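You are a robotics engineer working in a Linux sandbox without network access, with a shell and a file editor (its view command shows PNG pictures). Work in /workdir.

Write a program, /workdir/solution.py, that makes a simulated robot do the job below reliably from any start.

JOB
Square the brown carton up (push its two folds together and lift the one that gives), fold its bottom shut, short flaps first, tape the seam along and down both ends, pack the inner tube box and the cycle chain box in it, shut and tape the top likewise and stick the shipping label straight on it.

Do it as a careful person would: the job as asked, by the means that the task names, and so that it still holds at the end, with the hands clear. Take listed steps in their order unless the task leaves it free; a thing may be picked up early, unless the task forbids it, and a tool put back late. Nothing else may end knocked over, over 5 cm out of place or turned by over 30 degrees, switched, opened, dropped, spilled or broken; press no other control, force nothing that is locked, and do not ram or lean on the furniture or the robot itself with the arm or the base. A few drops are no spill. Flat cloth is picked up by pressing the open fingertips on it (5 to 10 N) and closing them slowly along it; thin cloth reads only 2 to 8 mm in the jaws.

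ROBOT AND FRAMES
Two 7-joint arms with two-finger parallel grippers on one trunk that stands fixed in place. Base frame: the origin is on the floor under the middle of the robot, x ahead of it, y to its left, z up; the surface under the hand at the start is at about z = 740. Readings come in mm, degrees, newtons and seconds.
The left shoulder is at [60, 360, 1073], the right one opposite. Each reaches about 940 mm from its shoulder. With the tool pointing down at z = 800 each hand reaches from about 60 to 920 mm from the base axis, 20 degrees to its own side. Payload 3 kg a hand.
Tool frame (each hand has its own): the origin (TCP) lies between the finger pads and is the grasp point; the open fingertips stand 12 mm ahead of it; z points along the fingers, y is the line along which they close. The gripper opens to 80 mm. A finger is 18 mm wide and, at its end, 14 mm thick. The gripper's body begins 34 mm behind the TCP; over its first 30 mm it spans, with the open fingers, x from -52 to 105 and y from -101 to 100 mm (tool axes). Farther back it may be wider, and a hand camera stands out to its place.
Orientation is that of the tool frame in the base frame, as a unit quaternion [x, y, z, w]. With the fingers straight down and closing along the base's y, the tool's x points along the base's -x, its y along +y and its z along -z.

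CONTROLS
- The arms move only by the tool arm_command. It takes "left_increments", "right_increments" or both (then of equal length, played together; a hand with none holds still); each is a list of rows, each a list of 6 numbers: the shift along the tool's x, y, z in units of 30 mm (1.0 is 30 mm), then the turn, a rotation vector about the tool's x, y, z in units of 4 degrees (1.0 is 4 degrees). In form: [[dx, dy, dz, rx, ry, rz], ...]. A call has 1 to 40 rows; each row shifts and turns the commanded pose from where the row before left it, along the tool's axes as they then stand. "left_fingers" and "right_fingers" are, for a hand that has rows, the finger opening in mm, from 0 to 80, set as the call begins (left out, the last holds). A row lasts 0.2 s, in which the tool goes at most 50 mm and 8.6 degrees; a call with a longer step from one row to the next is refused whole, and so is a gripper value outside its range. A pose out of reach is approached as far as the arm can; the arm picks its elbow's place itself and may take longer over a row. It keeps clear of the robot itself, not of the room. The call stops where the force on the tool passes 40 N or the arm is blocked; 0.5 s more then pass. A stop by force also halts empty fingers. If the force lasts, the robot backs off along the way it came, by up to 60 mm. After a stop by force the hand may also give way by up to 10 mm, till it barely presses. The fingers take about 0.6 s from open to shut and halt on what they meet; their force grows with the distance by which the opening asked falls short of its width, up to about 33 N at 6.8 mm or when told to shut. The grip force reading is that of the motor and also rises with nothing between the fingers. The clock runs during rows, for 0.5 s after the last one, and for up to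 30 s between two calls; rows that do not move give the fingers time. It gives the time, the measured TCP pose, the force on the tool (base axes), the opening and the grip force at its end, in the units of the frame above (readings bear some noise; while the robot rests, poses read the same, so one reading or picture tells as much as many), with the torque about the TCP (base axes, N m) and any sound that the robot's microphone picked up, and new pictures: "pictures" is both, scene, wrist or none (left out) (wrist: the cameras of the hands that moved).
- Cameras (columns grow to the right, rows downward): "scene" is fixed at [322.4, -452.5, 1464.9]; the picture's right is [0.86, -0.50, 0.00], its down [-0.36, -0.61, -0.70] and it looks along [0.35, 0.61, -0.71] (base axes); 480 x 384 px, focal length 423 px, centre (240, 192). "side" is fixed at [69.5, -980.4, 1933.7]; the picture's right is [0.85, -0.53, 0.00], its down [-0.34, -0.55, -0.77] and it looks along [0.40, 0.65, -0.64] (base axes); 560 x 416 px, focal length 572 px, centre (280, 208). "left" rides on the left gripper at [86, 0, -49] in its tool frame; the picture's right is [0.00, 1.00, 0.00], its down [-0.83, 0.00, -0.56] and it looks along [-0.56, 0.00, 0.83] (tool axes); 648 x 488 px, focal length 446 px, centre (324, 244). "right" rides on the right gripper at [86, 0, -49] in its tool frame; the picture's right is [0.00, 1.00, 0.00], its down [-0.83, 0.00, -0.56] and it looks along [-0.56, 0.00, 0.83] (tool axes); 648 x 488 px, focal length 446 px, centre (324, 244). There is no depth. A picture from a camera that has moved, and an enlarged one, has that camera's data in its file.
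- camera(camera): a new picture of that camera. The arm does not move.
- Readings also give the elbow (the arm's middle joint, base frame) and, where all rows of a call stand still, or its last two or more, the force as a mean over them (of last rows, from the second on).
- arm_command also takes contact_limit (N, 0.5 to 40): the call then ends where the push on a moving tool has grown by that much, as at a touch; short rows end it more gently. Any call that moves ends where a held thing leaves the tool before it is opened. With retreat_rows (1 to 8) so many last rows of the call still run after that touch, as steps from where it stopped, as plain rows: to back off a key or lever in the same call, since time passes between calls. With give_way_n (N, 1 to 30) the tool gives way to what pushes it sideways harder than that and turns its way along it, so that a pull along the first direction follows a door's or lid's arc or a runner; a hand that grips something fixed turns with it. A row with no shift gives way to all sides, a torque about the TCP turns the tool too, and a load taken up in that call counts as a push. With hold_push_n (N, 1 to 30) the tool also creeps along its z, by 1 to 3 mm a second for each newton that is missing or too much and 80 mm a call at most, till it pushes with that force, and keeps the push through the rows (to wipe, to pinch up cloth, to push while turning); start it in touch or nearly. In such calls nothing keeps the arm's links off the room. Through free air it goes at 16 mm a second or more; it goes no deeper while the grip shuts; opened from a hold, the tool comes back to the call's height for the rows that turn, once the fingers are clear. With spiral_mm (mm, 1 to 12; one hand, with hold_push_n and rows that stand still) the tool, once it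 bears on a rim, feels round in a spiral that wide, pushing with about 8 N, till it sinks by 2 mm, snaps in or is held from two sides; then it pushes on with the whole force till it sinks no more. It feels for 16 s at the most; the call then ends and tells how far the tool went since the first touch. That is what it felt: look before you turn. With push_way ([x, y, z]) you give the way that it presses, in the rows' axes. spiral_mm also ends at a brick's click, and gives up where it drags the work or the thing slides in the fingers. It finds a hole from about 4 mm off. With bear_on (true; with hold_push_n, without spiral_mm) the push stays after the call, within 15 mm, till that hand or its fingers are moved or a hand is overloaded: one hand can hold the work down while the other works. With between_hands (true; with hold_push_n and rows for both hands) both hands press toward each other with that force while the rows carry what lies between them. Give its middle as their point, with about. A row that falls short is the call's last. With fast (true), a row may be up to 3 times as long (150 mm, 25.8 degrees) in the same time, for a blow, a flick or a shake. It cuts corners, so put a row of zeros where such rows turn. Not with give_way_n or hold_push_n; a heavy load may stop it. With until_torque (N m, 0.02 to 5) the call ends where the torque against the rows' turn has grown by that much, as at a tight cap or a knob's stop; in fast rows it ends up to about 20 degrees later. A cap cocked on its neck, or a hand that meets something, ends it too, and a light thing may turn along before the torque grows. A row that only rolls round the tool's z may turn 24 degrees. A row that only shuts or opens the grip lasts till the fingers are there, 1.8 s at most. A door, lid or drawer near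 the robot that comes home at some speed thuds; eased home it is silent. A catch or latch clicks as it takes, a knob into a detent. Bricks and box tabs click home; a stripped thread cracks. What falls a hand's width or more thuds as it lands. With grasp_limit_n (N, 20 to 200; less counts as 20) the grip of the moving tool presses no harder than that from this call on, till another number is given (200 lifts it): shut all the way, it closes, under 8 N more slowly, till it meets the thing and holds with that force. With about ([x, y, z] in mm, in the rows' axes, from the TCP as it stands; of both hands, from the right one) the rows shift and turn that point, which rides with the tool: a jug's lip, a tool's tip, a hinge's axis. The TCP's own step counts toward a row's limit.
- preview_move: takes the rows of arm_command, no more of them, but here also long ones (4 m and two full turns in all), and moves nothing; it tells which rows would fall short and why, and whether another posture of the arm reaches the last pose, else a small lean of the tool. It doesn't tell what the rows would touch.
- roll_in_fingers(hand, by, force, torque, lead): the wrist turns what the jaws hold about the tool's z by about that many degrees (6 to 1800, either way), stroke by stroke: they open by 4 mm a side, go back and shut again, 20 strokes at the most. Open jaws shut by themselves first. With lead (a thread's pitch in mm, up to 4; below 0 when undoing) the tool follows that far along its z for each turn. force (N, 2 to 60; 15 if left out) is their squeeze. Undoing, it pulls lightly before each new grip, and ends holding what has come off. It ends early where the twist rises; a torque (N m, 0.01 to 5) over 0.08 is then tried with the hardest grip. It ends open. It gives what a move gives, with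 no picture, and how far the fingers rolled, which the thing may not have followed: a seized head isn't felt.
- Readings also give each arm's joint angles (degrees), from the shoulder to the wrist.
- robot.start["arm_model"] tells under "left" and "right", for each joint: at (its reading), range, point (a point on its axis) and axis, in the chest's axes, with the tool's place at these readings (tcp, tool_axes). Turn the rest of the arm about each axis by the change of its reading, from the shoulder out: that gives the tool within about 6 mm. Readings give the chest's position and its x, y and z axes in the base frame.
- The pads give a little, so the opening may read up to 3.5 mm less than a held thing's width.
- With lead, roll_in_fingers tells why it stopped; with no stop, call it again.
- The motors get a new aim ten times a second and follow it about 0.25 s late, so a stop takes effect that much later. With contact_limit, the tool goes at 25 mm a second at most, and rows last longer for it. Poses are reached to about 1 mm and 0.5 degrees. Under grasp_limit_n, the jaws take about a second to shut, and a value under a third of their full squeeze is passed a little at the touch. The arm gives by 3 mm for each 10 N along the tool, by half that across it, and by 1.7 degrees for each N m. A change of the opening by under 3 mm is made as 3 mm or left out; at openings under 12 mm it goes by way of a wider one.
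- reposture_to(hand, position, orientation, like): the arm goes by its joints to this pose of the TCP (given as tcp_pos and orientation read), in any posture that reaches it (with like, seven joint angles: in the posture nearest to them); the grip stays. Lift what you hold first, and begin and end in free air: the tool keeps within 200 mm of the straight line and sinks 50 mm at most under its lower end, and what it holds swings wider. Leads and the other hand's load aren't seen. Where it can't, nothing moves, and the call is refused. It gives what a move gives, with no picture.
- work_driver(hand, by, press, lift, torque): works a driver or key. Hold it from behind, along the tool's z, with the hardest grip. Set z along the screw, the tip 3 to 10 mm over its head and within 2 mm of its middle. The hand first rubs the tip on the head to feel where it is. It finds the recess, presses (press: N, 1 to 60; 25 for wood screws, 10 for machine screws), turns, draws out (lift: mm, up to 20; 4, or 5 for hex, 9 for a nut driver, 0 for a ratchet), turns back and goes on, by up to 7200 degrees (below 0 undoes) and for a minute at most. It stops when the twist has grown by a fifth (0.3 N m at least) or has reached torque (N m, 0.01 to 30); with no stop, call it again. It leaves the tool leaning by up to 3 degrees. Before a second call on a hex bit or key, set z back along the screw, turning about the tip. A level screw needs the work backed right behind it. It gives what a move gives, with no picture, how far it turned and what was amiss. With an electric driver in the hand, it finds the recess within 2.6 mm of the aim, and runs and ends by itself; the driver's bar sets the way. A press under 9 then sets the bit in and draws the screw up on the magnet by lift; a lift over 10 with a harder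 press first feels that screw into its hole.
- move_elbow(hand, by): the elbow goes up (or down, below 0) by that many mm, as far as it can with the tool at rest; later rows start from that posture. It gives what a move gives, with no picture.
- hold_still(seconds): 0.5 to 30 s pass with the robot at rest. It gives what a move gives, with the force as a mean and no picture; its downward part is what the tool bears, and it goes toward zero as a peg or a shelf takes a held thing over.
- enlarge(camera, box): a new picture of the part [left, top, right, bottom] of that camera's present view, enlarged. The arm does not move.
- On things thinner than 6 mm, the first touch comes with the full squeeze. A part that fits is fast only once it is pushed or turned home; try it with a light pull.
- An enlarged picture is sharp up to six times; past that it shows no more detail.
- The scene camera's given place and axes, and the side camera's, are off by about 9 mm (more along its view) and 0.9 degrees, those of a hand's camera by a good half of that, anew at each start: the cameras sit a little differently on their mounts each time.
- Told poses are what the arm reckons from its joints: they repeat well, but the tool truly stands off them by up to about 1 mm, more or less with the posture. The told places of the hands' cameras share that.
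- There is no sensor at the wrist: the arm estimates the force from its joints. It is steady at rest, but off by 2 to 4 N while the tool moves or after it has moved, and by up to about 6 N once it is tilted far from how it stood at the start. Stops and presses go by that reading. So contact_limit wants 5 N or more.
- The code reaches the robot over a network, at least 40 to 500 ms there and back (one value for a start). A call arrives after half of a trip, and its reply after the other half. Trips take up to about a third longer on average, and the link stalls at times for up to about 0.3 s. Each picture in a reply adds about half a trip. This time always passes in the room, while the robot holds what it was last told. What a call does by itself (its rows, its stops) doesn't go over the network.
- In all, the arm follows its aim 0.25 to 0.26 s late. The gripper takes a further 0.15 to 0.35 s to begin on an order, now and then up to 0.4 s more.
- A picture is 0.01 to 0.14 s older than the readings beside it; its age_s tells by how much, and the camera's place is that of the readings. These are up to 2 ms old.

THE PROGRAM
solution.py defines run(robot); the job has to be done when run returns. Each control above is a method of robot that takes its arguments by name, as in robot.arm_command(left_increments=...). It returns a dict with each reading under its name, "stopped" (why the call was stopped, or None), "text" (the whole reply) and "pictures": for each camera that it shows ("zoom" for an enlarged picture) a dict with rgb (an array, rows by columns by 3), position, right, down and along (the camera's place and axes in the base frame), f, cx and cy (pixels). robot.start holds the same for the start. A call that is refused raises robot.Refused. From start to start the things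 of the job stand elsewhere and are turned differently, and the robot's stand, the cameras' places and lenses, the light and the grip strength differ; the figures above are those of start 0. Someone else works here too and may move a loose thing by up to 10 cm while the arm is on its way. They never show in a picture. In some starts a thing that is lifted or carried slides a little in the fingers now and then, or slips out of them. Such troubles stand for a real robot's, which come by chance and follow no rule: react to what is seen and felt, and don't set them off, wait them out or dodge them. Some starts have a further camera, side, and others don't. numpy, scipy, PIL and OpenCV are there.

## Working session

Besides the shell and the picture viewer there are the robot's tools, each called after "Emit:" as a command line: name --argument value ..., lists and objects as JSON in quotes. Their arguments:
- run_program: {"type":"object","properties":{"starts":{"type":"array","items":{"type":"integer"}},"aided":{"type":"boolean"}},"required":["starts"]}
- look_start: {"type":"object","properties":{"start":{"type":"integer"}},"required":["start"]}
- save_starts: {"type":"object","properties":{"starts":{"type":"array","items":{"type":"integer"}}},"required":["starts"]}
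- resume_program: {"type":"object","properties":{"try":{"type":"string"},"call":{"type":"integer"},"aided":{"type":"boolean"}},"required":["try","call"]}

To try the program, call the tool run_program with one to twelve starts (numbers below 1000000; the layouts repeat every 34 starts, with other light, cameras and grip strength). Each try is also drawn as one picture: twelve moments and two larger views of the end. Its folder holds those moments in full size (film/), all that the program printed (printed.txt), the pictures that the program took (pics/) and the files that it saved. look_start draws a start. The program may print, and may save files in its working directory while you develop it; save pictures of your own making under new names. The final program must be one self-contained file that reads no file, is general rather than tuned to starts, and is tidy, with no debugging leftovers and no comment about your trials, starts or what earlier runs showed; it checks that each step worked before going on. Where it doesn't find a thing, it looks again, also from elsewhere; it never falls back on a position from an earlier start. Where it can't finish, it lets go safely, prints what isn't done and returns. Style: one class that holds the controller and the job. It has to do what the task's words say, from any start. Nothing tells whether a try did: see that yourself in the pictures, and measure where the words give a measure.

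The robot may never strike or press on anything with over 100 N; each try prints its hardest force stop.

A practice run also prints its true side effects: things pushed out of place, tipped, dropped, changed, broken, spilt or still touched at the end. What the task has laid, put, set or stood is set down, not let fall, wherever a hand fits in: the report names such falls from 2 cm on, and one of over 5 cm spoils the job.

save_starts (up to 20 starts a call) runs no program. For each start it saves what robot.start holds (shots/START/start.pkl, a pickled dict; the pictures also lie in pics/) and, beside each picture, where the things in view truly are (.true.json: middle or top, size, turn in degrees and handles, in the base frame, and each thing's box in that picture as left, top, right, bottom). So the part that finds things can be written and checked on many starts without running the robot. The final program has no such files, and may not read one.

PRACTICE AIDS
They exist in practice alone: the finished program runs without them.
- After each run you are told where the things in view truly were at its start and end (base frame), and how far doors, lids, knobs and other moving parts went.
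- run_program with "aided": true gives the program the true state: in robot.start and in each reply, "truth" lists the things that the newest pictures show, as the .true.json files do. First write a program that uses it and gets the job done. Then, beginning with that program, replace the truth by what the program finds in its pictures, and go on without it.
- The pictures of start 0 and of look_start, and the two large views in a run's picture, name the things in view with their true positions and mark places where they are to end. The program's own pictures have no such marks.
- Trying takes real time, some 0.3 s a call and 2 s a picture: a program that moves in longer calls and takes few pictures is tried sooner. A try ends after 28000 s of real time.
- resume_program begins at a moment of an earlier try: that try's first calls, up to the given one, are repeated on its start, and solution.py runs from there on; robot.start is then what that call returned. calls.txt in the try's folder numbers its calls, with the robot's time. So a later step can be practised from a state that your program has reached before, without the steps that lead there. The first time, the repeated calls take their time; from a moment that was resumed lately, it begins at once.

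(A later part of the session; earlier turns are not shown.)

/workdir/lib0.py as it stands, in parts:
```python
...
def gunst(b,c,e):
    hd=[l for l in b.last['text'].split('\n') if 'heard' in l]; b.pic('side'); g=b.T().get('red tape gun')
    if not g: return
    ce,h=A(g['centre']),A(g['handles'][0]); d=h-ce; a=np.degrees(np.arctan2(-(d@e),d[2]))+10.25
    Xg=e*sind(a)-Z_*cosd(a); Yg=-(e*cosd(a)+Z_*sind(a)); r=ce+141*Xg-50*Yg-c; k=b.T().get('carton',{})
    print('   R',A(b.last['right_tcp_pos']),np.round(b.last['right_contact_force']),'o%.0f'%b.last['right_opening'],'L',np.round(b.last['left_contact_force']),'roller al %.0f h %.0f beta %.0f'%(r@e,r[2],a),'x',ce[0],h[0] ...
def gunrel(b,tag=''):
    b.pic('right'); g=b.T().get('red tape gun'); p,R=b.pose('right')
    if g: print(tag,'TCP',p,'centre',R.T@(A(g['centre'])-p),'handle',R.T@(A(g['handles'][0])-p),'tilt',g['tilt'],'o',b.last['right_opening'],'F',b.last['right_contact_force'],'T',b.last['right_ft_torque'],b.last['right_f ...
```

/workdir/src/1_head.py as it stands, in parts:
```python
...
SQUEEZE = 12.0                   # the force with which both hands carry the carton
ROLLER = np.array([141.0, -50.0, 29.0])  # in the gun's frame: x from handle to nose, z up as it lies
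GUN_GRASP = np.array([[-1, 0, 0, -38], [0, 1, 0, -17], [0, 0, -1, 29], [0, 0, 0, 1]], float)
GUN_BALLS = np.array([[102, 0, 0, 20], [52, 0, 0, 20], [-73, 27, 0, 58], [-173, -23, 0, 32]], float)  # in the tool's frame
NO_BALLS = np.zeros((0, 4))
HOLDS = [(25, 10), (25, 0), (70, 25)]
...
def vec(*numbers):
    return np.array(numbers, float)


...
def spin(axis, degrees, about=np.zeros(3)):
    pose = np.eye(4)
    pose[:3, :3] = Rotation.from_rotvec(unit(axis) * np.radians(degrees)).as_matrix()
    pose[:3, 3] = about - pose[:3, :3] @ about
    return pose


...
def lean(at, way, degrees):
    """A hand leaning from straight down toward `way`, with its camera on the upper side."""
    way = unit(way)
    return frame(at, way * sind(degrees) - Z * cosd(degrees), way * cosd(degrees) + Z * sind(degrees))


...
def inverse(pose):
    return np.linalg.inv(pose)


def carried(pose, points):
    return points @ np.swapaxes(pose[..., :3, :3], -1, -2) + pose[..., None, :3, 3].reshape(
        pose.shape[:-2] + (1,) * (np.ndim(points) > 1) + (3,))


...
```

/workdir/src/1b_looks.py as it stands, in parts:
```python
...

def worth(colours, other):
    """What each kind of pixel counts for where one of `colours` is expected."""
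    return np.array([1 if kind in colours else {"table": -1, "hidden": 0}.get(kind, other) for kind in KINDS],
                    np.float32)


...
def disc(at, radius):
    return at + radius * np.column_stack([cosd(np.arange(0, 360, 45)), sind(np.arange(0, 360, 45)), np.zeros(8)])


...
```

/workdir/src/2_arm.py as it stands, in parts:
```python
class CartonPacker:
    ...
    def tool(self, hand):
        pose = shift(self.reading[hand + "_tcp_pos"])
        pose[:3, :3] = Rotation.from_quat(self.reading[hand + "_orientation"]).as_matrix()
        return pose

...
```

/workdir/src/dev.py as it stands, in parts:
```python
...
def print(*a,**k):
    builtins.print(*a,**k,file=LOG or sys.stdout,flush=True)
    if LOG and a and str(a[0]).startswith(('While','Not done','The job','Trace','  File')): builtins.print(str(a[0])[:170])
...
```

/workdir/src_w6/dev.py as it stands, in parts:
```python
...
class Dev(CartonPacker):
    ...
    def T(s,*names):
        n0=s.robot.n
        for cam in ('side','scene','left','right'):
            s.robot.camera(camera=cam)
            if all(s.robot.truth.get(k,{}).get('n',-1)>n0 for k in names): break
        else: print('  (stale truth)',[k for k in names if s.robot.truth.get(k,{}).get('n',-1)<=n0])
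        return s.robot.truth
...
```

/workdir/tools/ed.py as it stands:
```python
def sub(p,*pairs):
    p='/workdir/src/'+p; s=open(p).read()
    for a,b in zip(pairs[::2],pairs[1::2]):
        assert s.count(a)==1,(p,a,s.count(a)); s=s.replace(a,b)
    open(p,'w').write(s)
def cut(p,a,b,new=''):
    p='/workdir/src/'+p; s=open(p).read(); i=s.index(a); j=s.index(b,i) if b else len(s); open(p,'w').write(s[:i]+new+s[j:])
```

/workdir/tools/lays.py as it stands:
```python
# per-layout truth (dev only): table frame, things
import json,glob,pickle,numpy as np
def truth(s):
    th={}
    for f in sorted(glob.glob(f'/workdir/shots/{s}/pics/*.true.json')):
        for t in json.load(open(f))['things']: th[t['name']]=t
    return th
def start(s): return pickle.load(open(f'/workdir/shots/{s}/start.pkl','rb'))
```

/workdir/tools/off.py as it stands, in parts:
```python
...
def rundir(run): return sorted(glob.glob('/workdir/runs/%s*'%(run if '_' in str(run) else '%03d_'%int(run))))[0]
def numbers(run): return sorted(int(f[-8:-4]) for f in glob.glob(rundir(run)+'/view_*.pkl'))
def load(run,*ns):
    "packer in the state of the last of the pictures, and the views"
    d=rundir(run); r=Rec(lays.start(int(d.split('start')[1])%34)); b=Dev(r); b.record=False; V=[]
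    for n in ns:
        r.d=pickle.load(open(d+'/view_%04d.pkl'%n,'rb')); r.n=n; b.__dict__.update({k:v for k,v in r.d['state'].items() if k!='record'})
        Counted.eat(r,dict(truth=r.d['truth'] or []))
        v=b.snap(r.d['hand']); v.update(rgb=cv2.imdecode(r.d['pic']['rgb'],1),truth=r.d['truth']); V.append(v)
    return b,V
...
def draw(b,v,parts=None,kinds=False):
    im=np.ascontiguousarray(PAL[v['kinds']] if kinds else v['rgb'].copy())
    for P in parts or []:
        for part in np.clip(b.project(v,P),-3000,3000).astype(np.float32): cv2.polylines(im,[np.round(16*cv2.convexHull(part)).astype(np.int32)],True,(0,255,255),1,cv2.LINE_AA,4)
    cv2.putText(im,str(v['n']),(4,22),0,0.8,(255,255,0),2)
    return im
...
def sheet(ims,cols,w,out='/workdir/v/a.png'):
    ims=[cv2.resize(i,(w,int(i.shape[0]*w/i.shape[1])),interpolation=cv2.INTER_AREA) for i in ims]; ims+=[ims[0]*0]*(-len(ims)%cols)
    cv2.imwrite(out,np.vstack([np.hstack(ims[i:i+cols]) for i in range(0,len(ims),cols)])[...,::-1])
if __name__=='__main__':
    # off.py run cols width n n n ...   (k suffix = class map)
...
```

```bash
cd /workdir && sed 's/   [lr]\[[^]]*\][^#]*#[0-9]* L \[[^]]*\] F\[[^]]*\] o[0-9]* R \[[^]]*\] F\[[^]]*\] o[0-9]*//g' runs/076_start29/log.txt | cut -c1-330 | grep -v '^$' | head -70
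```

```text
  square the carton: 0/1 score 1 #83 {126/138}{108/117}['left_joint angles: [33.2, 62.4, 21.6, 63.1, -22.6, 58.3, -79.7]', 'right_joint angles: [21.8, -56.4, -63.7, 173.4, -59.8, 59.4, -30.0]', "right hand out of reach, approached as far as the arm can: row 5 (row 5: the arm would meet the robot's body; short by 14.0 mm and 0.0 
   !stop #88 L [ 588 -197  807] F[ 0  2 -1] o40 R [ 305 -474  912] F[ 1  1 -1] o40
a move fell short: out of reach
    C q0.90 on its side (446,-338|-135.8) sh 44 [-1  2 -1  0]  err [ 0.6  1.2 -0.1] lw=44 rw=44 #98
== squaring the carton #98 t219 cpu9
  slide the carton: 101/104 score 16 #104 {79/80}
    C q0.26 on its side (495,-275|-135.3) sh 46 [-1  3 -1  0]  err [ 27.5  22.  -29.3] lw=8 rw=8 #120
    C q0.94 on its side (513,-264|-135.1) sh 7 [-1  2 -1  0]  err [-1.2  0.6  1.7] lw=8 rw=8 #120
== squaring the carton #120 t271 cpu26
  square the carton: 0/1 score 5 #124 {115/137}{103/106}
    C q0.90 on its side (429,-345|-135.4) sh 86 [-2  2  0  0]  err [0.1 0.3 0.2] lw=86 rw=86 #144
== standing the carton up, bottom uppermost #144 t340 cpu40
  stand the carton up: 23/96 score 18 #149 {170/231}
    C q0.86 standing (664,-234|14.7) sh 87 [ 1 -2 -2  0]  err [-1.   1.3  0.5] lw=87 rw=87 #165
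== folding the bottom's short flaps #165 t390 cpu49
  fold the short flaps: 0/1 score 19 #167 {198/231}{184/239}
    C q0.88 standing (664,-233|15.1) sh 89 [ 0 -3 68 69]  err [-0.8  0.   0.5] lbf=69 lw=89 rbf=69 rw=89 #183
== folding the bottom's long flaps #183 t430 cpu50
  fold the long flaps: 0/4 score 13 #187 {210/238}{180/268}
    C q0.92 standing (665,-234|15.6) sh 89 [54 50 80 84]  err [-0.5  1.1  0.5] Kbf=52 fbf=53 lbf=88 lw=89 rbf=88 rw=89 #220
== taping the bottom #220 t517 cpu52
  turn the carton: 2/9 score 18 #224 {115/116}{133/136}
    C q0.78 standing (587,-313|87.4) sh 88 [54 51 81 83]  err [0.4 0.2 0.5] Kbf=52 fbf=53 lw=87 rw=87 #242
== taping the bottom #242 t557 cpu57
<tape  [ 0.1 -4.7] -1.1>  take the tape gun: 0/1 score 18 #259 {54/137}While taping the bottom, the tape gun is not where it was; looking again.
    C q0.81 standing (586,-312|87.5) sh 88 [53 51 83 83]  err [ 0.8 -0.3  0.5] Kbf=52 fbf=53 lw=87 rw=87 #269
== taping the bottom #269 t588 cpu58
<tape  [4.1 1.4] 0.6>  take the tape gun: 0/1 score 18 #279 {87/136}  tape the seam: 2/9 score 1 #291 {260/277}[l 17.7>17.7 +0mm o-1.5][r 4.6>4.6 +0mm o+0.4][r 0.2>9.7 +10mm o+0.0][l 15.8>21.5 +4mm o-0.4][r 0.6>1.4 +16mm o+0.0]  put the tape gun back: 0/1 score 18 #322 {130/139}
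    C q0.83 standing (594,-318|88.8) sh 90 [52 49 89 90]  err [-0.7  0.1  0.5] Kbf=52 fbf=53 lbf=88 rbf=88 rw=90 #334
== inspecting the bottom's tape #334 t721 cpu61
While inspecting the bottom's tape, the flaps stand open; looking again.
    C q0.82 standing (595,-319|88.9) sh 90 [52 50 85 89]  err [-1.1  0.5  0.5] Kbf=52 fbf=53 lbf=88 lw=90 rbf=88 rw=90 #340
== taping the bottom #340 t726 cpu61
<tape  [-0.7 -2.7] -0.4>  take the tape gun: 0/1 score 18 #355 {121/139}(thud1)   !stop #361 L [ 372 -190 1167] F[-1  3 -3] o69 R [ 401 -547  922] F[ 1  1 -1] o0
While taping the bottom, a move fell short: stopped in row 8 (right hand): the held thing left the tool; the commanded pose is now the measured one; looking again.
    C q0.81 standing (595,-317|88.4) sh 91 [51 51 89 87]  err [-1.2 -0.7  0.5] Kbf=52 fbf=53 lbf=88 lw=90 rbf=88 rw=90 #369
== putting the tape gun back #369 t762 cpu63
<tape  [-1.2 -1.1] 0.3><tape  [-2.3 -1.1] 0.9>  take the tape gun: 0/1 score 19 #382 {124/130}  put the tape gun back: 0/1 score 20 #389 {138/140}
    C q0.82 standing (595,-318|88.4) sh 91 [51 51 85 83]  err [-1.1 -0.5  0.5] Kbf=52 fbf=53 lbf=88 lw=90 rbf=88 rw=90 #401
== taping the bottom #401 t806 cpu64
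<tape  [-0.5 -3.3] 0.2>  take the tape gun: 0/1 score 19 #415 {103/138}  tape the seam: 8/9 score 8 #428 {257/274}[l 17.8>17.8 +0mm o-1.2][r 4.7>4.4 +2mm o+0.4][r 1.4>10.4 +6mm o+0.0][l 13.1>22.4 +6mm o-0.4][r 4.6>7.7 +2mm o+0.4]  put the tape gun back: 0/1 score 18 #457 {132/139}
    C q0.80 standing (596,-320|88.9) sh 92 [52 52 86 82]  err [-1.1 -0.4  0.5] Kbf=53 fbf=53 lw=91 rw=91 #470
== inspecting the bottom's tape #470 t935 cpu66
While inspecting the bottom's tape, the flaps stand open; looking again.
    C q0.81 standing (596,-320|88.9) sh 92 [52 52 86 82]  err [-1.3 -0.4  0.5] Kbf=53 fbf=53 lw=91 rw=91 #476
== taping the bottom #476 t940 cpu67
<tape  [-1.  -4.1] -0.6>  take the tape gun: 0/1 score 19 #483 {94/137}  tape the seam: 8/9 score 6 #494 {259/272}[l 15.5>18.3 +2mm o-1.5][r 3.9>3.9 +0mm o+0.4][r 0.7>9.7 +4mm o+0.0][l 17.4>21.8 +3mm o+0.0][r 7.4>7.4 +0mm o+0.8]  put the tape gun back: 0/1 score 18 #520 {132/137}
    C q0.84 standing (596,-321|89.4) sh 91 [52 50 87 87]  err [-0.4  0.2  0.5] Kbf=53 fbf=53 lw=92 rw=92 #532
== inspecting the bottom's tape #532 t1058 cpu69
While inspecting the bottom's tape, the flaps stand open; looking again.
    C q0.84 standing (596,-321|89.5) sh 92 [52 50 90 87]  err [-0.5  0.2  0.5] Kbf=53 fbf=53 rw=92 #538
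== taping the bottom #538 t1063 cpu70
Not done: taping the bottom and what follows it (it failed again and again).
```

```bash
cd /workdir && cat > tools/log.sh <<'EOF'
#!/bin/bash
# log.sh RUN : the dev log without the per-move lines
sed -E 's/ *[lr]\[[^]]*\]([lr]\[[^]]*\])? #[0-9]* L \[[^]]*\] F\[[^]]*\] o[0-9]* R \[[^]]*\] F\[[^]]*\] o[0-9]*//g; s/ 0\.00//g' /workdir/runs/$1*/log.txt | grep -v '^ *$'
EOF
chmod +x tools/log.sh; tools/log.sh 069_start14 | grep -A3 "tape the seam" | cut -c1-420 | head -12; echo; tools/log.sh 069_start5 | grep -A3 "tape the seam" | cut -c1-420 | head -8; echo;  tools/log.sh 067_start0 | grep -A1 "tape the seam" | cut -c1-420 | head -4; for r in 070 071 072; do echo == $r; cat runs/${r}_start14/printed.txt runs/${r}_start14/log.txt 2>/dev/null | cut -c1-140 | head -48; done
```

```text
<tape  [ 3.6 -0.3] -0.3>  take the tape gun: 0/1 score 18 #182 {105/129}  tape the seam: 7/9 score 10 #194 {258/278}[l 17>17 +0mm][r 4>5 +5mm][r 2>9 +3mm][l 18>23 +3mm][r 4>4 +0mm]  put the tape gun back: 0/1 score 18 #222 {125/133}
    C q0.87 standing (588,-312|88.1) sh 88 [54 52 90 90]  err [-1.5 -0.9  0.5] Kbf=53 fbf=53 lw=87 rw=87 #234
== inspecting the bottom's tape #234 t519 cpu72
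 -0.01While inspecting the bottom's tape, a stretch of the seam or of an end is bare; looking again.
--
<tape  [3.  1.2] -0.1>  take the tape gun: 0/1 score 18 #258 {104/131}  tape the seam: 7/9 score 11 #270 {267/300}[l 18>18 +0mm][r 2>4 +7mm][r 1>9 +7mm][l 17>21 +3mm][r 0>1 +7mm]  put the tape gun back: 0/1 score 18 #302 {125/133}
    C q0.93 standing (594,-316|89.1) sh 88 [54 52 89 84]  err [-1.2 -0.6  0.5] Kbf=53 fbf=53 lw=87 rw=87 #314
== inspecting the bottom's tape #314 t676 cpu75
While inspecting the bottom's tape, a stretch of the seam or of an end is bare; looking again.
--
<tape  [2.6 0.4] -0.3>  take the tape gun: 0/1 score 18 #337 {103/132}  tape the seam: 7/9 score 13 #350 {272/307}[l 16>20 +2mm][r 3>6 +4mm][r 4>11 +3mm][l 19>22 +2mm][r 2>4 +2mm]  put the tape gun back: 0/1 score 18 #378 {130/133}
    C q0.96 standing (594,-316|89.2) sh 88 [85 84 90 86]  err [-1.  -0.7  0.5] lw=87 #390

<tape  [-0.5  0.2] 0.8>  take the tape gun: 0/1 score 20 #197 {116/139}  tape the seam: 0/9 score 19 #206 {299/323}[l 16>20 +2mm][r 6>6 +0mm][r 2>9 +5mm][l 28>24 -2mm][r 8>8 +0mm]  put the tape gun back: 0/1 score 19 #232 {132/138}
    C q0.96 standing (571,59|82.0) sh 92 [84 81 90 90]  err [0.6 0.9 0.5] lw=92 rw=92 #245
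== inspecting the bottom's tape #245 t547 cpu113
 -0.03While inspecting the bottom's tape, a stretch of the seam or of an end is bare; looking again.
--
<tape  [ 2.8 -0.1] 0.5>  take the tape gun: 0/1 score 19 #266 {98/141}  tape the seam: 0/9 score 19 #276 {174/213}[l 16>20 +2mm][r 7>7 +0mm][r 0>5 +7mm][l 27>27 +0mm][r 4>4 +0mm]  put the tape gun back: 0/1 score 19 #301 {102/140}
    C q0.94 standing (572,59|82.1) sh 92 [82 82 85 89]  err [0.6 0.9 0.5] lw=92 rw=92 #314
== inspecting the bottom's tape #314 t673 cpu116

== 070
    while self.next_step():
          ~~~~~~~~~~~~~~^^
  File "solution.py", line 1864, in next_step
    s.told=s.robot.n; s.save(s.robot.n); print('== %s #%d t%.0f cpu%.0f'%(r[0],s.robot.n,s.reading['clock'],time.process_time()))
                      ~~~~~~^^^^^^^^^^^
  File "solution.py", line 1787, in save
    pickle.dump((s.robot.n,s.state(),s.robot.truth),open('ck_%s.pkl'%tag,'wb'))
    ~~~~~~~~~~~^^^^^^^^^^^^^^^^^^^^^^^^^^^^^^^^^^^^^^^^^^^^^^^^^^^^^^^^^^^^^^^^
AttributeError: Can't get local object 'main.<locals>.tg'

 #164 L [ 456  -92 1168] F[-1  0 -1] o44 R [ 667 -458 1223] F[-1 -1  0] o44
taken
== 071
== taping the bottom #164 t383 cpu0
<tape  [ 3.8 -0.3] -0.2>  take the tape gun: 0/1 score 18 #182 {107/129}  tape the seam: 7/9 score 10 #194 {254/276}   l[ 1  0 -1]r[0 0 0] #
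        roller [   0.  -164.6   90.2] Fc [-2.   4.1 -1. ] T [-0.77, 0.12, -0.26]
   l[  1   1 -11] #198 L [ 511 -311  924] F[ 0 -1 16] o69 R [ 816 -317 1170] F[-4 -3 -2] o22
   l[  1   1 -13] #199 L [ 511 -311  923] F[ 0  0 18] o69 R [ 816 -317 1170] F[-4 -3 -2] o22
[l 16>18 +2mm]   r[ 0 -1  0] #200 L [ 511 -311  923] F[ 0  0 18] o69 R [ 801 -316 1038] F[-6 -2  1] o22
        roller [   0.6 -149.6  -41.4] Fc [-1.6  5.5  1.2] T [-0.96, 0.06, -0.28]
   r[ 0  0 -1] #201 L [ 511 -311  923] F[ 0  0 18] o69 R [ 771 -316 1038] F[ 1 -1  1] o22
        roller [   1.  -123.1  -42.5] Fc [-0.6 -1.   0.7] T [-0.84, -0.47, -0.36]
[r 6>6 +0mm]   r[ 0  0 -1] #203 L [ 511 -311  923] F[ 0 -1 18] o69 R [ 770 -316 1072] F[-2 -3 -2] o22
        roller [   0.5 -121.6   -8.2] Fc [-2.9  1.7 -1.7] T [-0.52, -0.39, -0.38]
   r[0 0 0] #205 L [ 511 -311  923] F[ 0 -1 18] o69 R [ 755 -315 1104] F[-4 -1 -2] o22
        roller [   0.3 -103.2   24.4] Fc [-1.3  4.2 -2.4] T [-0.59, 0.06, -0.1]
   r[ 0 -1  0] #207 L [ 511 -311  923] F[ 0 -1 18] o69 R [ 755 -314 1089] F[-4 -3  1] o22
        roller [   1.2 -103.2    9.9] Fc [-3.5  4.2  0.7] T [-1.04, 0.1, -0.2]
   r[ 0 -1  0] #209 L [ 511 -311  923] F[ 0 -1 18] o69 R [ 754 -315 1086] F[-5 -2  1] o22
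        roller [   0.8 -103.     7.2] Fc [-2.4  4.9  0.8] T [-0.98, 0.08, -0.26]
   r[ 1 -1  0] #211 L [ 511 -311  923] F[ 0 -1 18] o69 R [ 754 -314 1083] F[-3  0  2] o22
        roller [   1.1 -102.6    4.1] Fc [-0.6  3.2  2.1] T [-0.98, 0.06, -0.15]
   r[ 0  0 -1] #213 L [ 511 -311  923] F[ 0 -1 18] o69 R [ 754 -316 1084] F[-5 -2  2] o22
        roller [   0.4 -102.9    4.3] Fc [-1.9  5.1  2. ] T [-0.76, 0.07, -0.35]
[r 3>4 +7mm]   r[ 0  0 -1] #215 L [ 511 -311  923] F[ 2 -1 18] o69 R [ 720 -314 1083] F[-4  0  2] o22
        roller [  0.8 -68.1   4.2] Fc [-0.   4.3  2.3] T [-0.68, 0.26, -0.38]
   l[ 0  1 -1] #217 L [ 575  -81 1109] F[-1  0  0] o70 R [ 721 -314 1084] F[-6 -4  6] o22
   r[ 0  0 -2] #219 L [ 576  -81 1109] F[-1  0 -2] o70 R [ 384 -306 1064] F[-1 -3  5] o22
        roller [ 2.8 97.9  6.9] Fc [-2.7  1.   4.6] T [-0.18, -0.56, 0.15]
   l[-2 -2 -3] #221 L [ 574 -248  941] F[4 3 3] o70 R [ 383 -307 1064] F[-10  -7  10] o22
   l[ -4  -2 -12] #222 L [ 575 -248  924] F[ 3  6 18] o69 R [ 382 -307 1065] F[-11  -6   9] o22
   l[ -4  -2 -16] #223 L [ 575 -248  924] F[ 2  6 22] o69 R [ 382 -307 1065] F[-11  -6   9] o22
   l[ -4  -1 -18] #224 L [ 575 -249  924] F[ 1  7 26] o69 R [ 382 -307 1065] F[-11  -6  10] o22
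[l 14>23 +6mm]   r[ 1 -1 -1] #225 L [ 575 -250  924] F[ 2  3 27] o69 R [ 331 -304 1030] F[-5 -2  1] o22
        roller [  0.9 136.3 -16. ] Fc [-2.6  4.8  1.3] T [-1.02, 0.22, -0.26]
   r[ 2  0 -1] #227 L [ 575 -250  924] F[ 3  2 26] o69 R [ 349 -306 1030] F[-8 -3 -1] o22
        roller [  1.2 119.3 -17.1] Fc [-3.1  7.6 -0.7] T [-0.8, 0.54, -0.21]
   r[ 2 -1 -1] #229 L [ 575 -250  924] F[ 3  1 26] o69 R [ 350 -305 1029] F[-8 -1  0] o22
        roller [  1.8 118.5 -17.6] Fc [-1.3  8.2  0.2] T [-0.9, 0.62, -0.21]
   r[ 2  0 -1] #231 L [ 575 -250  924] F[ 2  2 26] o69 R [ 352 -305 1029] F[-8 -4  0] o22
        roller [  1.7 116.6 -17.7] Fc [-3.7  8.1 -0.3] T [-0.79, 0.58, -0.15]
   r[ 2 -1 -1] #233 L [ 575 -250  924] F[ 2  2 26] o69 R [ 352 -305 1030] F[-9 -2  0] o22
        roller [  2.1 115.8 -17.3] Fc [-2.5  9.1 -0.2] T [-0.81, 0.62, -0.2]
[r 3>4 +4mm]   r[ 1 -1 -1] #235 L [ 575 -250  924] F[ 2  2 26] o69 R [ 353 -305  994] F[-8  0  1] o22
        roller [  1.8 114.9 -52.6] Fc [0.2 8.1 1.3] T [-0.96, 0.46, -0.15]
   r[ 3 -1 -2] #237 L [ 575 -250  924] F[ 3  2 26] o69 R [ 396 -306 1024] F[-12  -1   6] o24
        roller [  2.4 117.6 -51.6] Fc [-1.5 11.7  6.5] T [-0.77, 0.55, -0.12]
   l[0 1 0]r[0 0 0] #239 L [ 574 -140 1041] F[ 0 -1 -2] o70 R [ 365 -306 1158] F[-4 -1 -2] o22
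        roller [ -0.  146.8  83.2] Fc [-1.   4.1 -1.9] T [-0.63, 0.2, -0.29]
  put the tape gun back: 0/1 score 18 #241    r[ 0  0 -1] #242 L [ 574 -140 1041] F[ 0 -1 -1] o70 R [ 400 -546  790] F[-2 -3 -4] o22
        roller [-376.5   62.4 -118.2] Fc [-3.2  2.1 -4.4] T [0.05, -0.27, 0.17]
== 072
<tape  [2.86 0.88] -0.1>  take the tape gun: 0/1 score 18 #176 {106/129}  tape: 0/1 score 11 #188 [l 18>18 +0mm]-140 -42 10 at [-137.8  -41.
-132 -42 10 at [-130.   -41.3] F [3.  0.7] Tz 0.02 o 22.1 22.9
-124 -42 10 at [-125.  -42.] F [ 2.5 -1.6] Tz -0.46 o 22.1 22.7
(rip1)-120 -42 10 at [-122.4  -42.4] F [-0.7  0.2] Tz -0.67 o 22.2 23.2
-116 -42 10 at [-118.6  -41.7] F [ 0.1 -1.2] Tz -0.69 o 22.5 23.2
-112 -42 10 at [-115.9  -42. ] F [-1.6  0.2] Tz -0.69 o 22.8 23.3
-108 -42 10 at [-111.3  -42.5] F [-1.6  0.4] Tz -0.69 o 23.2 23.3
-104 -42 10 at [-106.9  -42.2] F [ 0.1 -0.1] Tz -0.70 o 23.8 23.0
(rip1)-104 -30 10 at [-106.7  -30.5] F [ 0.8 -1.1] Tz -0.66 o 23.8 22.9
-104 -18 10 at [-106.5  -18.1] F [ 0.8 -2.9] Tz -0.51 o 23.8 23.2
(rip1)-104 -8 10 at [-106.    -8.9] F [ 1.4 -2.4] Tz -0.54 o 23.8 23.4
-127 0 10 at [-125.6    0.8] F [5.2 0.9] Tz -0.03 o 22.1 23.2
-125 22 10 at [-123.    22.9] F [ 4.8 -1.6] Tz 0.06 o 22.1 22.8
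-104 26 10 at [-102.1   26.4] F [2.4 0.6] Tz 0.06 o 22.1 22.8
-104 18 10 at [-101.4   19.3] F [3.8 1.4] Tz 0.08 o 22.1 23.0
-104 12 10 at [-102.1   12.3] F [ 4.1 -0.8] Tz -0.01 o 22.1 23.2
(rip1)-104 8 10 at [-100.    12.4] F [3.4 7.3] Tz 0.31 o 22.1 23.0
-104 4 10 at [-100.    10.9] F [ 3.4 12.3] Tz 0.53 o 22.2 22.4
-104 0 10 at [-99.5   5.9] F [ 4.9 12. ] Tz 0.58 o 23.2 23.3
(rip1)-104 -3 10 at [-98.7   2.9] F [1.9 9.6] Tz 0.57 o 23.8 22.8
(rip1)-70 -3 10 at [-64.7   2.6] F [2.1 9.1] Tz 0.71 o 23.8 22.9
(rip2)-20 -1 -10 at [-18.    5.1] F [ 2.2 17.9] Tz 0.32 o 26.1 23.0
(rip2)40 -1 -30 at [38.3  2.9] F [2.9 6. ] Tz -0.34 o 22.1 22.5
(rip2)100 -1 -45 at [98.7  3.2] F [2.6 7.6] Tz -0.52 o 22.1 23.3
[l 20>20 +0mm]108 20 -47 at [109.9  20.9] F [ 3.7 -2.9] Tz 0.13 o 22.1 23.2
138 18 -52 at [140.1  19.7] F [2.7 0.5] Tz 0.14 o 22.1 22.8
138 -14 -52 at [139.8 -13.2] F [ 3.7 -0.2] Tz 0.18 o 22.1 23.0
130 -14 -52 at [131.9 -12.7] F [ 6.1 -1.1] Tz 0.16 o 22.1 23.2
122 -14 -52 at [123.1 -13.1] F [ 5.7 -0.4] Tz 0.20 o 22.1 23.2
118 -14 -52 at [119.5 -13. ] F [ 4.  -0.2] Tz 0.18 o 22.1 22.5
114 -14 -52 at [117.4 -14.4] F [7.9 1.3] Tz 0.58 o 22.2 23.3
110 -14 -52 at [113.9 -14.3] F [ 9.8 -1.5] Tz 0.46 o 22.5 22.7
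106 -14 -52 at [110.1 -15.2] F [9.4 0.4] Tz 0.55 o 22.9 22.9
102 -14 -52 at [106.4 -15.2] F [9.5 0.6] Tz 0.62 o 23.4 22.8
102 -26 -52 at [105.9 -27.2] F [6.9 1.1] Tz 0.56 o 23.4 22.5
102 -38 -52 at [105.5 -38.2] F [7.8 1.6] Tz 0.59 o 23.6 22.7
102 -49 -52 at [105.3 -50.5] F [7.  1.3] Tz 0.58 o 23.6 23.1
(snap1)102 -49 -46 at [105.  -49.6] F [ 7.2 -0.3] Tz 0.41 o 23.7 23.1
102 -49 -40 at [105.2 -49.4] F [ 7.3 -2.3] Tz 0.39 o 24.0 23.1
102 -49 -35 at [106.5 -49. ] F [12.8  4.4] Tz 0.51 o 24.1 23.3
150 -49 -35 at [150.6 -48.6] F [ 3.3 -0.7] Tz 0.15 o 24.1 22.6
150 90 -35 at [150.9  92.5] F [2.6 0.2] Tz 0.21 o 24.1 23.4sed: can't read /workdir/runs/067_start0*/log.txt: No such file or directory
```

```bash
cd /workdir && ls runs/076_start29/view_* | sed 's/.*view_0*//;s/.pkl//' | tr '\n' ' '; ls runs/076_start29/film; sed -n 290,325p runs/076_start29/calls.txt | tr '\n' ';'; python3 tools/off.py 076_start29 3 520 281p 293p 324p 332p 334p 417p
```

```text
85 87 96 98 106 118 120 126 128 142 144 151 163 165 169 171 181 183 189 191 218 220 226 228 240 242 251 254 261 267 269 272 275 281 293 328 332 334 338 340 349 353 357 367 369 372 375 378 381 384 395 399 401 410 413 417 430 463 468 470 474 476 479 482 485 496 526 530 532 536 538 00_181s.png
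01_215s.png
02_265s.png
03_322s.png
04_379s.png
05_446s.png
06_502s.png
07_591s.png
08_693s.png
09_810s.png
10_948s.png
11_1063s.png
290 637.8 s arm_command;291 640.0 s arm_command;292 642.4 s arm_command;293 646.6 s arm_command;294 648.0 s arm_command;295 648.8 s arm_command;296 649.6 s arm_command;297 650.4 s arm_command;298 652.3 s arm_command;299 657.3 s arm_command;300 665.9 s arm_command;301 668.5 s arm_command;302 671.7 s arm_command;303 673.5 s arm_command;304 674.3 s arm_command;305 680.4 s arm_command;306 682.0 s arm_command;307 683.0 s arm_command;308 683.8 s arm_command;309 684.8 s arm_command;310 685.8 s arm_command;311 688.2 s arm_command;312 692.6 s arm_command;313 695.6 s arm_command;314 699.4 s arm_command;315 702.3 s reposture_to;316 704.5 s reposture_to;317 707.3 s arm_command;318 708.9 s arm_command;319 710.9 s arm_command;320 712.7 s arm_command;321 713.8 s hold_still;322 713.9 s camera;323 716.4 s reposture_to;324 718.6 s reposture_to;325 719.7 s hold_still;Traceback (most recent call last):
  File "/workdir/tools/off.py", line 37, in <module>
    b,V=load(sys.argv[1],int(a.rstrip('kp'))); ims.append(draw(b,V[0],None if 'p' in a or 'carton' not in b.at else carton(b)+[carried(b.at[k],getattr(b,'looks',LOOKS)[k]['outline']) for k in b.things if k in LOOKS and k!='leaflet'],'k' in a))
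        ~~~~^^^^^^^^^^^^^^^^^^^^^^^^^^^^^^^^^
  File "/workdir/tools/off.py", line 18, in load
    r.d=pickle.load(open(d+'/view_%04d.pkl'%n,'rb')); r.n=n; b.__dict__.update({k:v for k,v in r.d['state'].items() if k!='record'})
                    ~~~~^^^^^^^^^^^^^^^^^^^^^^^^^^^
FileNotFoundError: [Errno 2] No such file or directory: '/workdir/runs/076_start29/view_0324.pkl'
```

View /workdir/v/a.png

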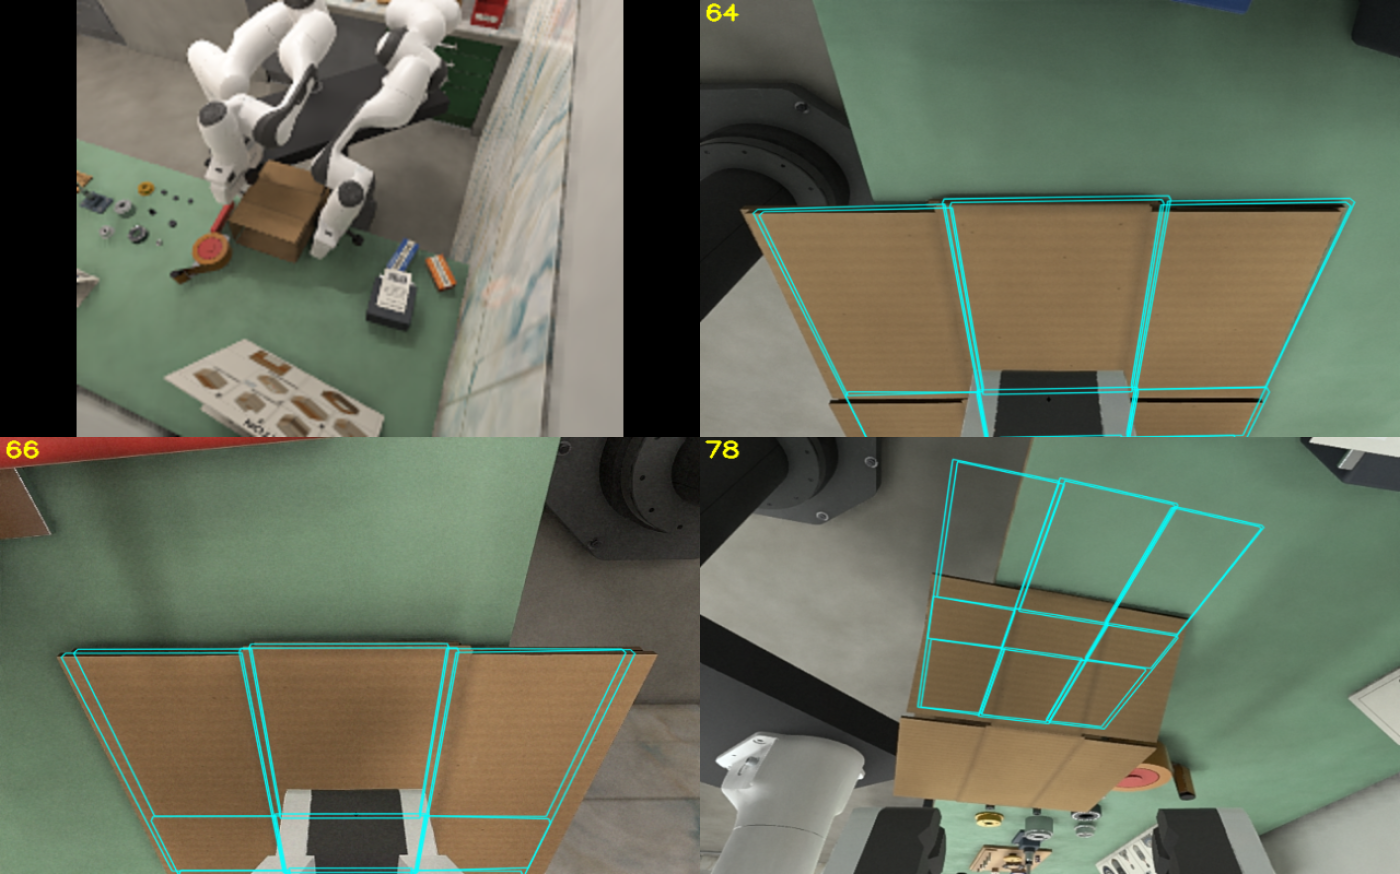

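```bash
cd /workdir && python3 tools/off.py 076_start29 2 640 293p 332p 430p 496p
```

```text
(no output)
```

View /workdir/v/a.png

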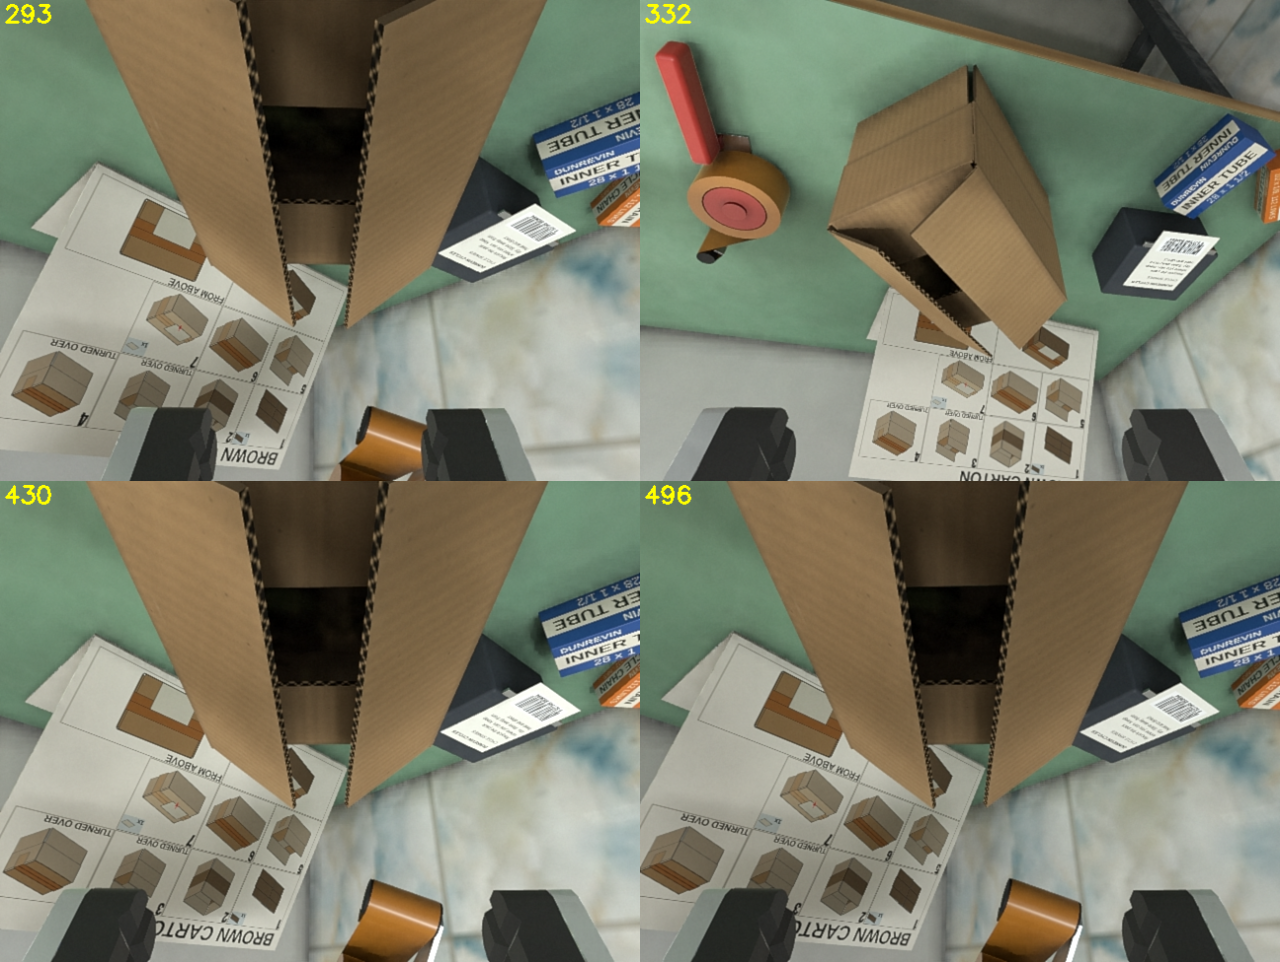

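```bash
cd /workdir && cat > /tmp/t6.py <<'EOF'
exec(open('/workdir/tools/off.py').read().split("if __name__")[0])
ims=[]
for run in ('076_start29','069_start14','069_start5','067_start0','067_start9'):
    for n in numbers(run):
        d=pickle.load(open(rundir(run)+'/view_%04d.pkl'%n,'rb'))
        if len(d['state']['load']['right']):
            b,V=load(run,n); T=b.tool('right'); t=[t for t in d['truth'] or [] if 'gun' in t['name']]
            print(run,n,d['hand'],'grip %.0f o %.1f'%(d['reading']['right_finger_force'],d['reading']['right_opening']),[carried(inverse(T),np.array(x['centre'])) for x in t])
            P=[]
            for dr in (0,15):
                G=T@spin(Y,dr)@inverse(GUN_GRASP); P.append(carried(G,np.array([np.vstack([disc(vec(141,-50,z),12.3) for z in (2,56)])])))
            if len(ims)<12: ims.append(draw(b,V[0],P)[300:,150:550]); cv2.putText(ims[-1],run[4:]+' %d'%n,(4,22),0,0.7,(255,255,0),2)
sheet(ims,4,380)
EOF
python3 /tmp/t6.py
```

```text
076_start29 293 left grip 24 o 21.8 [array([-31.6,  16.8,  12.2])]
076_start29 430 left grip 24 o 21.8 [array([-37.6,  17.3,  14.9])]
076_start29 496 left grip 23 o 21.8 [array([-38.5,  17.7,  14.7])]
069_start14 196 left grip 24 o 22.1 [array([-35.1,  17.1,   7.2])]
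069_start14 272 left grip 23 o 22.1 [array([-34.6,  17.1,  12.6])]
069_start14 352 left grip 23 o 22.1 [array([-36. ,  17.2,   0.6])]
069_start14 431 left grip 23 o 22.1 [array([-36.5,  16.8,  13. ])]
069_start14 505 left grip 24 o 22.1 [array([-34. ,  16.9,  12.4])]
069_start5 208 left grip 38 o 22.0 [array([-36.3,  17.8,  -0.7])]
069_start5 278 left grip 38 o 22.0 [array([-32.8,  17.3,   0.5])]
069_start5 345 left grip 38 o 22.0 [array([-36.1,  17.6,   0. ])]
069_start5 413 left grip 38 o 22.0 [array([-35.9,  17.8,  -0.1])]
069_start5 480 left grip 38 o 22.0 [array([-37. ,  17.7,  -0.1])]
067_start0 186 left grip 33 o 22.0 [array([-37.3,  17.3,   0.4])]
067_start0 417 left grip 33 o 22.0 [array([-38.1,  17.7,   0.9])]
067_start9 193 left grip 34 o 22.1 [array([-38.9,  17.9,  -0.9])]
067_start9 258 left grip 34 o 22.1 [array([-36.2,  17.5,  -0.7])]
067_start9 584 left grip 34 o 22.1 [array([-39.7,  17.6,  -0.1])]
```

View /workdir/v/a.png

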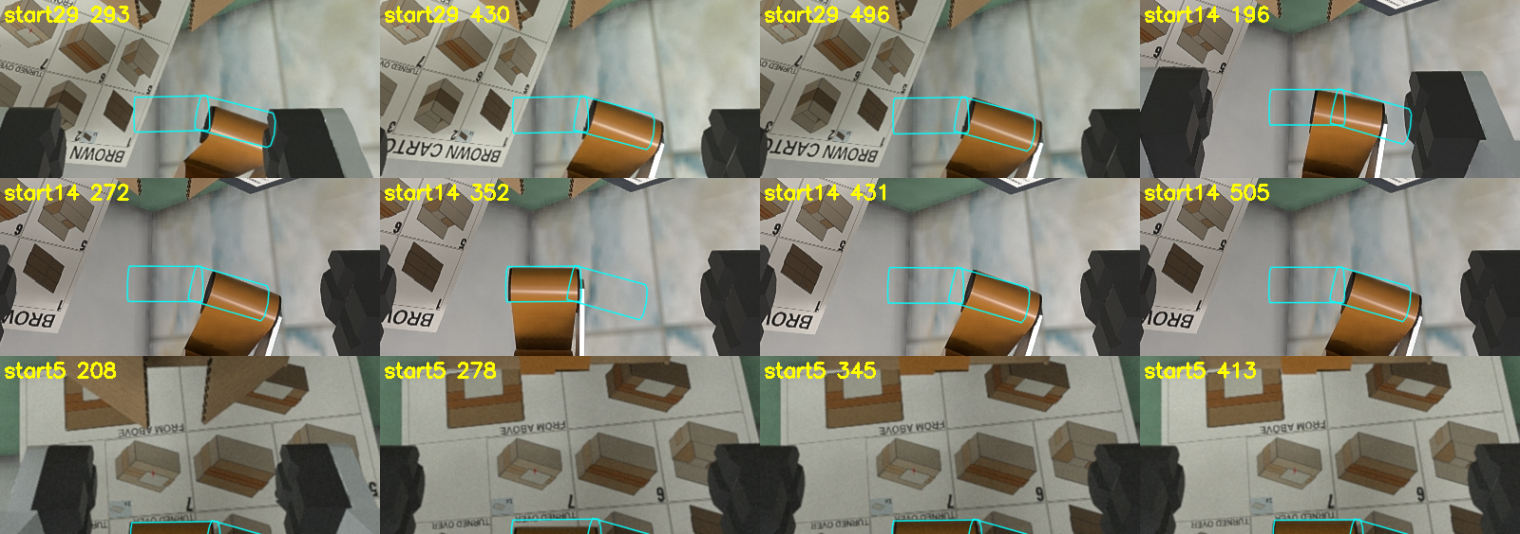

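```bash
cd /workdir && cat > /tmp/e5.py <<'EOF'
import sys; sys.path.insert(0,'/workdir/tools')
from ed import *
cut('1_head.py','ROLLER = ','NO_BALLS =')
sub('1b_looks.py','''

def worth(''','''# The tape gun's x runs from its handle to its nose, and its z is up as it lies. The hand leans so that
# the handle's end rests under the camera, which keeps the gun's weight from turning it in the fingers.
ROLLER = vec(141, -50, 29)
GUN_GRASP = lean(vec(-38, -17, 29), -X, -14)
GUN_BALLS = np.column_stack([
    carried(inverse(GUN_GRASP), np.array([[-140, -17, 29], [-90, -17, 29], [35, 10, 29], [135, -40, 29]])),
    [20, 20, 58, 32]])


def worth(''')
EOF
python3 /tmp/e5.py; cat tools/fake.py | head -110
```

```text
# kinematics-only robot: fake.py layouts...  (runs the planning of the whole job with perfect outcomes)
import sys,glob,os,io,contextlib
os.environ['OMP_NUM_THREADS']=os.environ['OPENBLAS_NUM_THREADS']='1'
sys.path.insert(0,'/workdir/tools')
import lays
exec(''.join(open(f).read() for f in sorted(glob.glob('/workdir/src/[0-9]*.py')))+open('/workdir/src/dev.py').read())
class FakeRobot:
    class Refused(Exception): pass
    def __init__(s,n): s.start=lays.start(n); s.now={k:v for k,v in s.start.items() if k!='pictures'}; s.now['text']=''; s.k=CartonPacker(s); s.n=0
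    def set(s,h,q):
        T=s.k.forward(h,q)[0][0]; s.now=dict(s.now,**{h+'_tcp_pos':T[:3,3],h+'_orientation':Rotation.from_matrix(T[:3,:3]).as_quat(),h+'_joint angles':q[0]}); s.k.reading=s.now
    def arm_command(s,**kw):
        s.n+=1
        for h in HANDS:
            if h+'_increments' in kw:
                T=s.k.tool(h); q=s.k.joints(h)[None]
                for r in np.array(kw[h+'_increments']):
                    D=shift(r[:3]*30); D[:3,:3]=Rotation.from_rotvec(r[3:]*4,degrees=True).as_matrix(); T=T@D
                    if r.any(): q,e=s.k.solve(h,T,q,2); assert e[0]<3,'fell short'
                s.set(h,s.k.solve(h,T,q,4)[0]); s.now[h+'_opening']=max(3,kw.get(h+'_fingers',s.now[h+'_opening']))
        return s.now
    def reposture_to(s,hand,like,**k): s.n+=1; s.set(hand,np.array([like])); return s.now
    def hold_still(s,**k): return s.now
    def camera(s,**k): return s.now
class Fake(Dev):
    def snap(s,hand): s.robot.n+=2; return hand
    def survey(s): s.look(s.bench,490,4)
    def follow_others(s,v): pass
    def in_place(s,*a): return True
    def push(s,*a): return np.eye(4)
    def save(s,t): pass
    def inspect_tape(s):
        top=s.at['carton']@shift((s.rim()+6)*Z); s.tape_laid=False; s.taped=True
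        for end in (top,top@spin(Z,180)):
            try: s.look(carried(end,-90*Y),340,1,(-5,-18),heading(end)+np.arange(55,126,14))
            except RuntimeError: s.log+=' [noend]'
    def see_twist(s,h): s.log+='' if len(s.look(carried(s.tool(h)@inverse(s.label_grip),60*Z),380,1))>1 else ' [notwist]'
    def press_label(s): CartonPacker.press_label(s)
    def holds(s,h): return s.asked[h]==0 and (s.inplay or s.load[h] is GUN_BALLS)
    inplay=False
    def play(s,sc):
        s.inplay=True; Dev.play(s,sc); s.inplay=False; pass
    def find(s,name,views,near,*a):
        s.mark(name,near); s.log+='' if len(views)>1 or a[0]==70 else ' [1view]'; return True
    def search(s,v,m,near,*a): return near@shift(37*Y*(a[0]==70)),1
    def seen_inside(s,name): return s.packed==name and CartonPacker.seen_inside(s,name)
    packed=None
    def work(s,what,thing,*a):
        r=CartonPacker.work(s,what,thing,*a)
        if what[:4]=='pack': s.packed=thing
        if what[:4]=='drag': s.log+=' DRAG'
        return r
    def fit(s,v,m,c,pose): return pose,(),1
    def find_carton(s,views,*a):
        P=s.at['carton']
        if s.attitude=='standing' and abs(wrap(heading(P)-40))>90: P=P@spin(Z,180)
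        s.expect(P); s.log+='' if len(views)>1 else ' [1view]'
        if s.tab(P) not in s.log[-70:]: s.log+=' '+s.tab(P)
        return 1
    def next_step(s): return CartonPacker.next_step(s)
    def tab(s,P): return '(%.0f,%.0f|%.0f)'%(*(inverse(s.table)@P)[:2,3],heading(P))
    def prepare(s,what,*a,**k):
        f=io.StringIO()
        try:
            with contextlib.redirect_stdout(f): i=Dev.prepare(s,what,*a,**k)
        except RuntimeError:
            if what[:5] in('hold ','carry'): s.log+=' no-'+what[:5]; raise
            s.log+=f.getvalue().strip(); raise KeyboardInterrupt
        sc=float(f.getvalue().split('score')[-1].split()[0])
        if sc<LOW: s.log+=' %s:%.0f'%(what[:4].strip(),sc)
        return i
LOW=int(os.environ.get('LOW',99))
BASE={1:(-425,-525),3:(-425,-575),6:(-425,-525),8:(-375,-525),18:(-425,-525),23:(-425,-525),32:(-475,-525)}
def make(n):
    T=lays.truth(n); b=Fake(FakeRobot(n)); b.log=''
    if 'red tape gun' in T: g=T['red tape gun']; F=place(*g['centre'][:2],g['yaw']-5)@shift(vec(-227,758,0))
    else: F=place(*-vec(*BASE[n]),0)
    b.table=F; big=lambda lo,hi:block(F,lo,hi)
    b.room['left']=big((-3e3,8,0),(3e3,99,3e3))[[4]]; b.room['back']=big((708,0,0),(999,1,1))[[3]]; b.edge=-big((13,0,0),(99,1,1))[3]
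    L=F@shift(vec(457,-440,0))@spin(Z,-2)
    b.room['leaflet']=np.vstack([block(L@spin(Y,35),(-3,-280,0),(300,280,325))[[1,3,4]],[[0,0,1,1010]]])
    for k in ('inner tube box','cycle chain box','label','tape gun'):
        t=T.get(TRUE.get(k,k)) or dict(centre=carried(F,vec(227,-758,29)),yaw=heading(F)+5); b.mark(k,place(*t['centre'][:2],t['yaw']))
    c=T['brown carton inside']; b.expect(place(*c['top'][:2],c['yaw'])@shift(vec(75,40,0))); b.bench=b.at['carton'][:3,3]
    return b
def one(n):
    b=make(n); t=time.process_time(); f=io.StringIO()
    try:
        with contextlib.redirect_stdout(f): b.run()
    except KeyboardInterrupt: pass
    except Exception as e: b.log+=' !! '+''.join(traceback.format_exc().splitlines(True)[-5:])
    return '%d #%d %.0fs%s %s'%(n,b.robot.n,time.process_time()-t,b.log,f.getvalue().strip().replace('The job is done.','OK'))
if __name__=='__main__':
    from multiprocessing import Pool
    for r in Pool(2).imap(one,[int(a) for a in sys.argv[1:]] or range(34)): builtins.print(r,flush=True)
```

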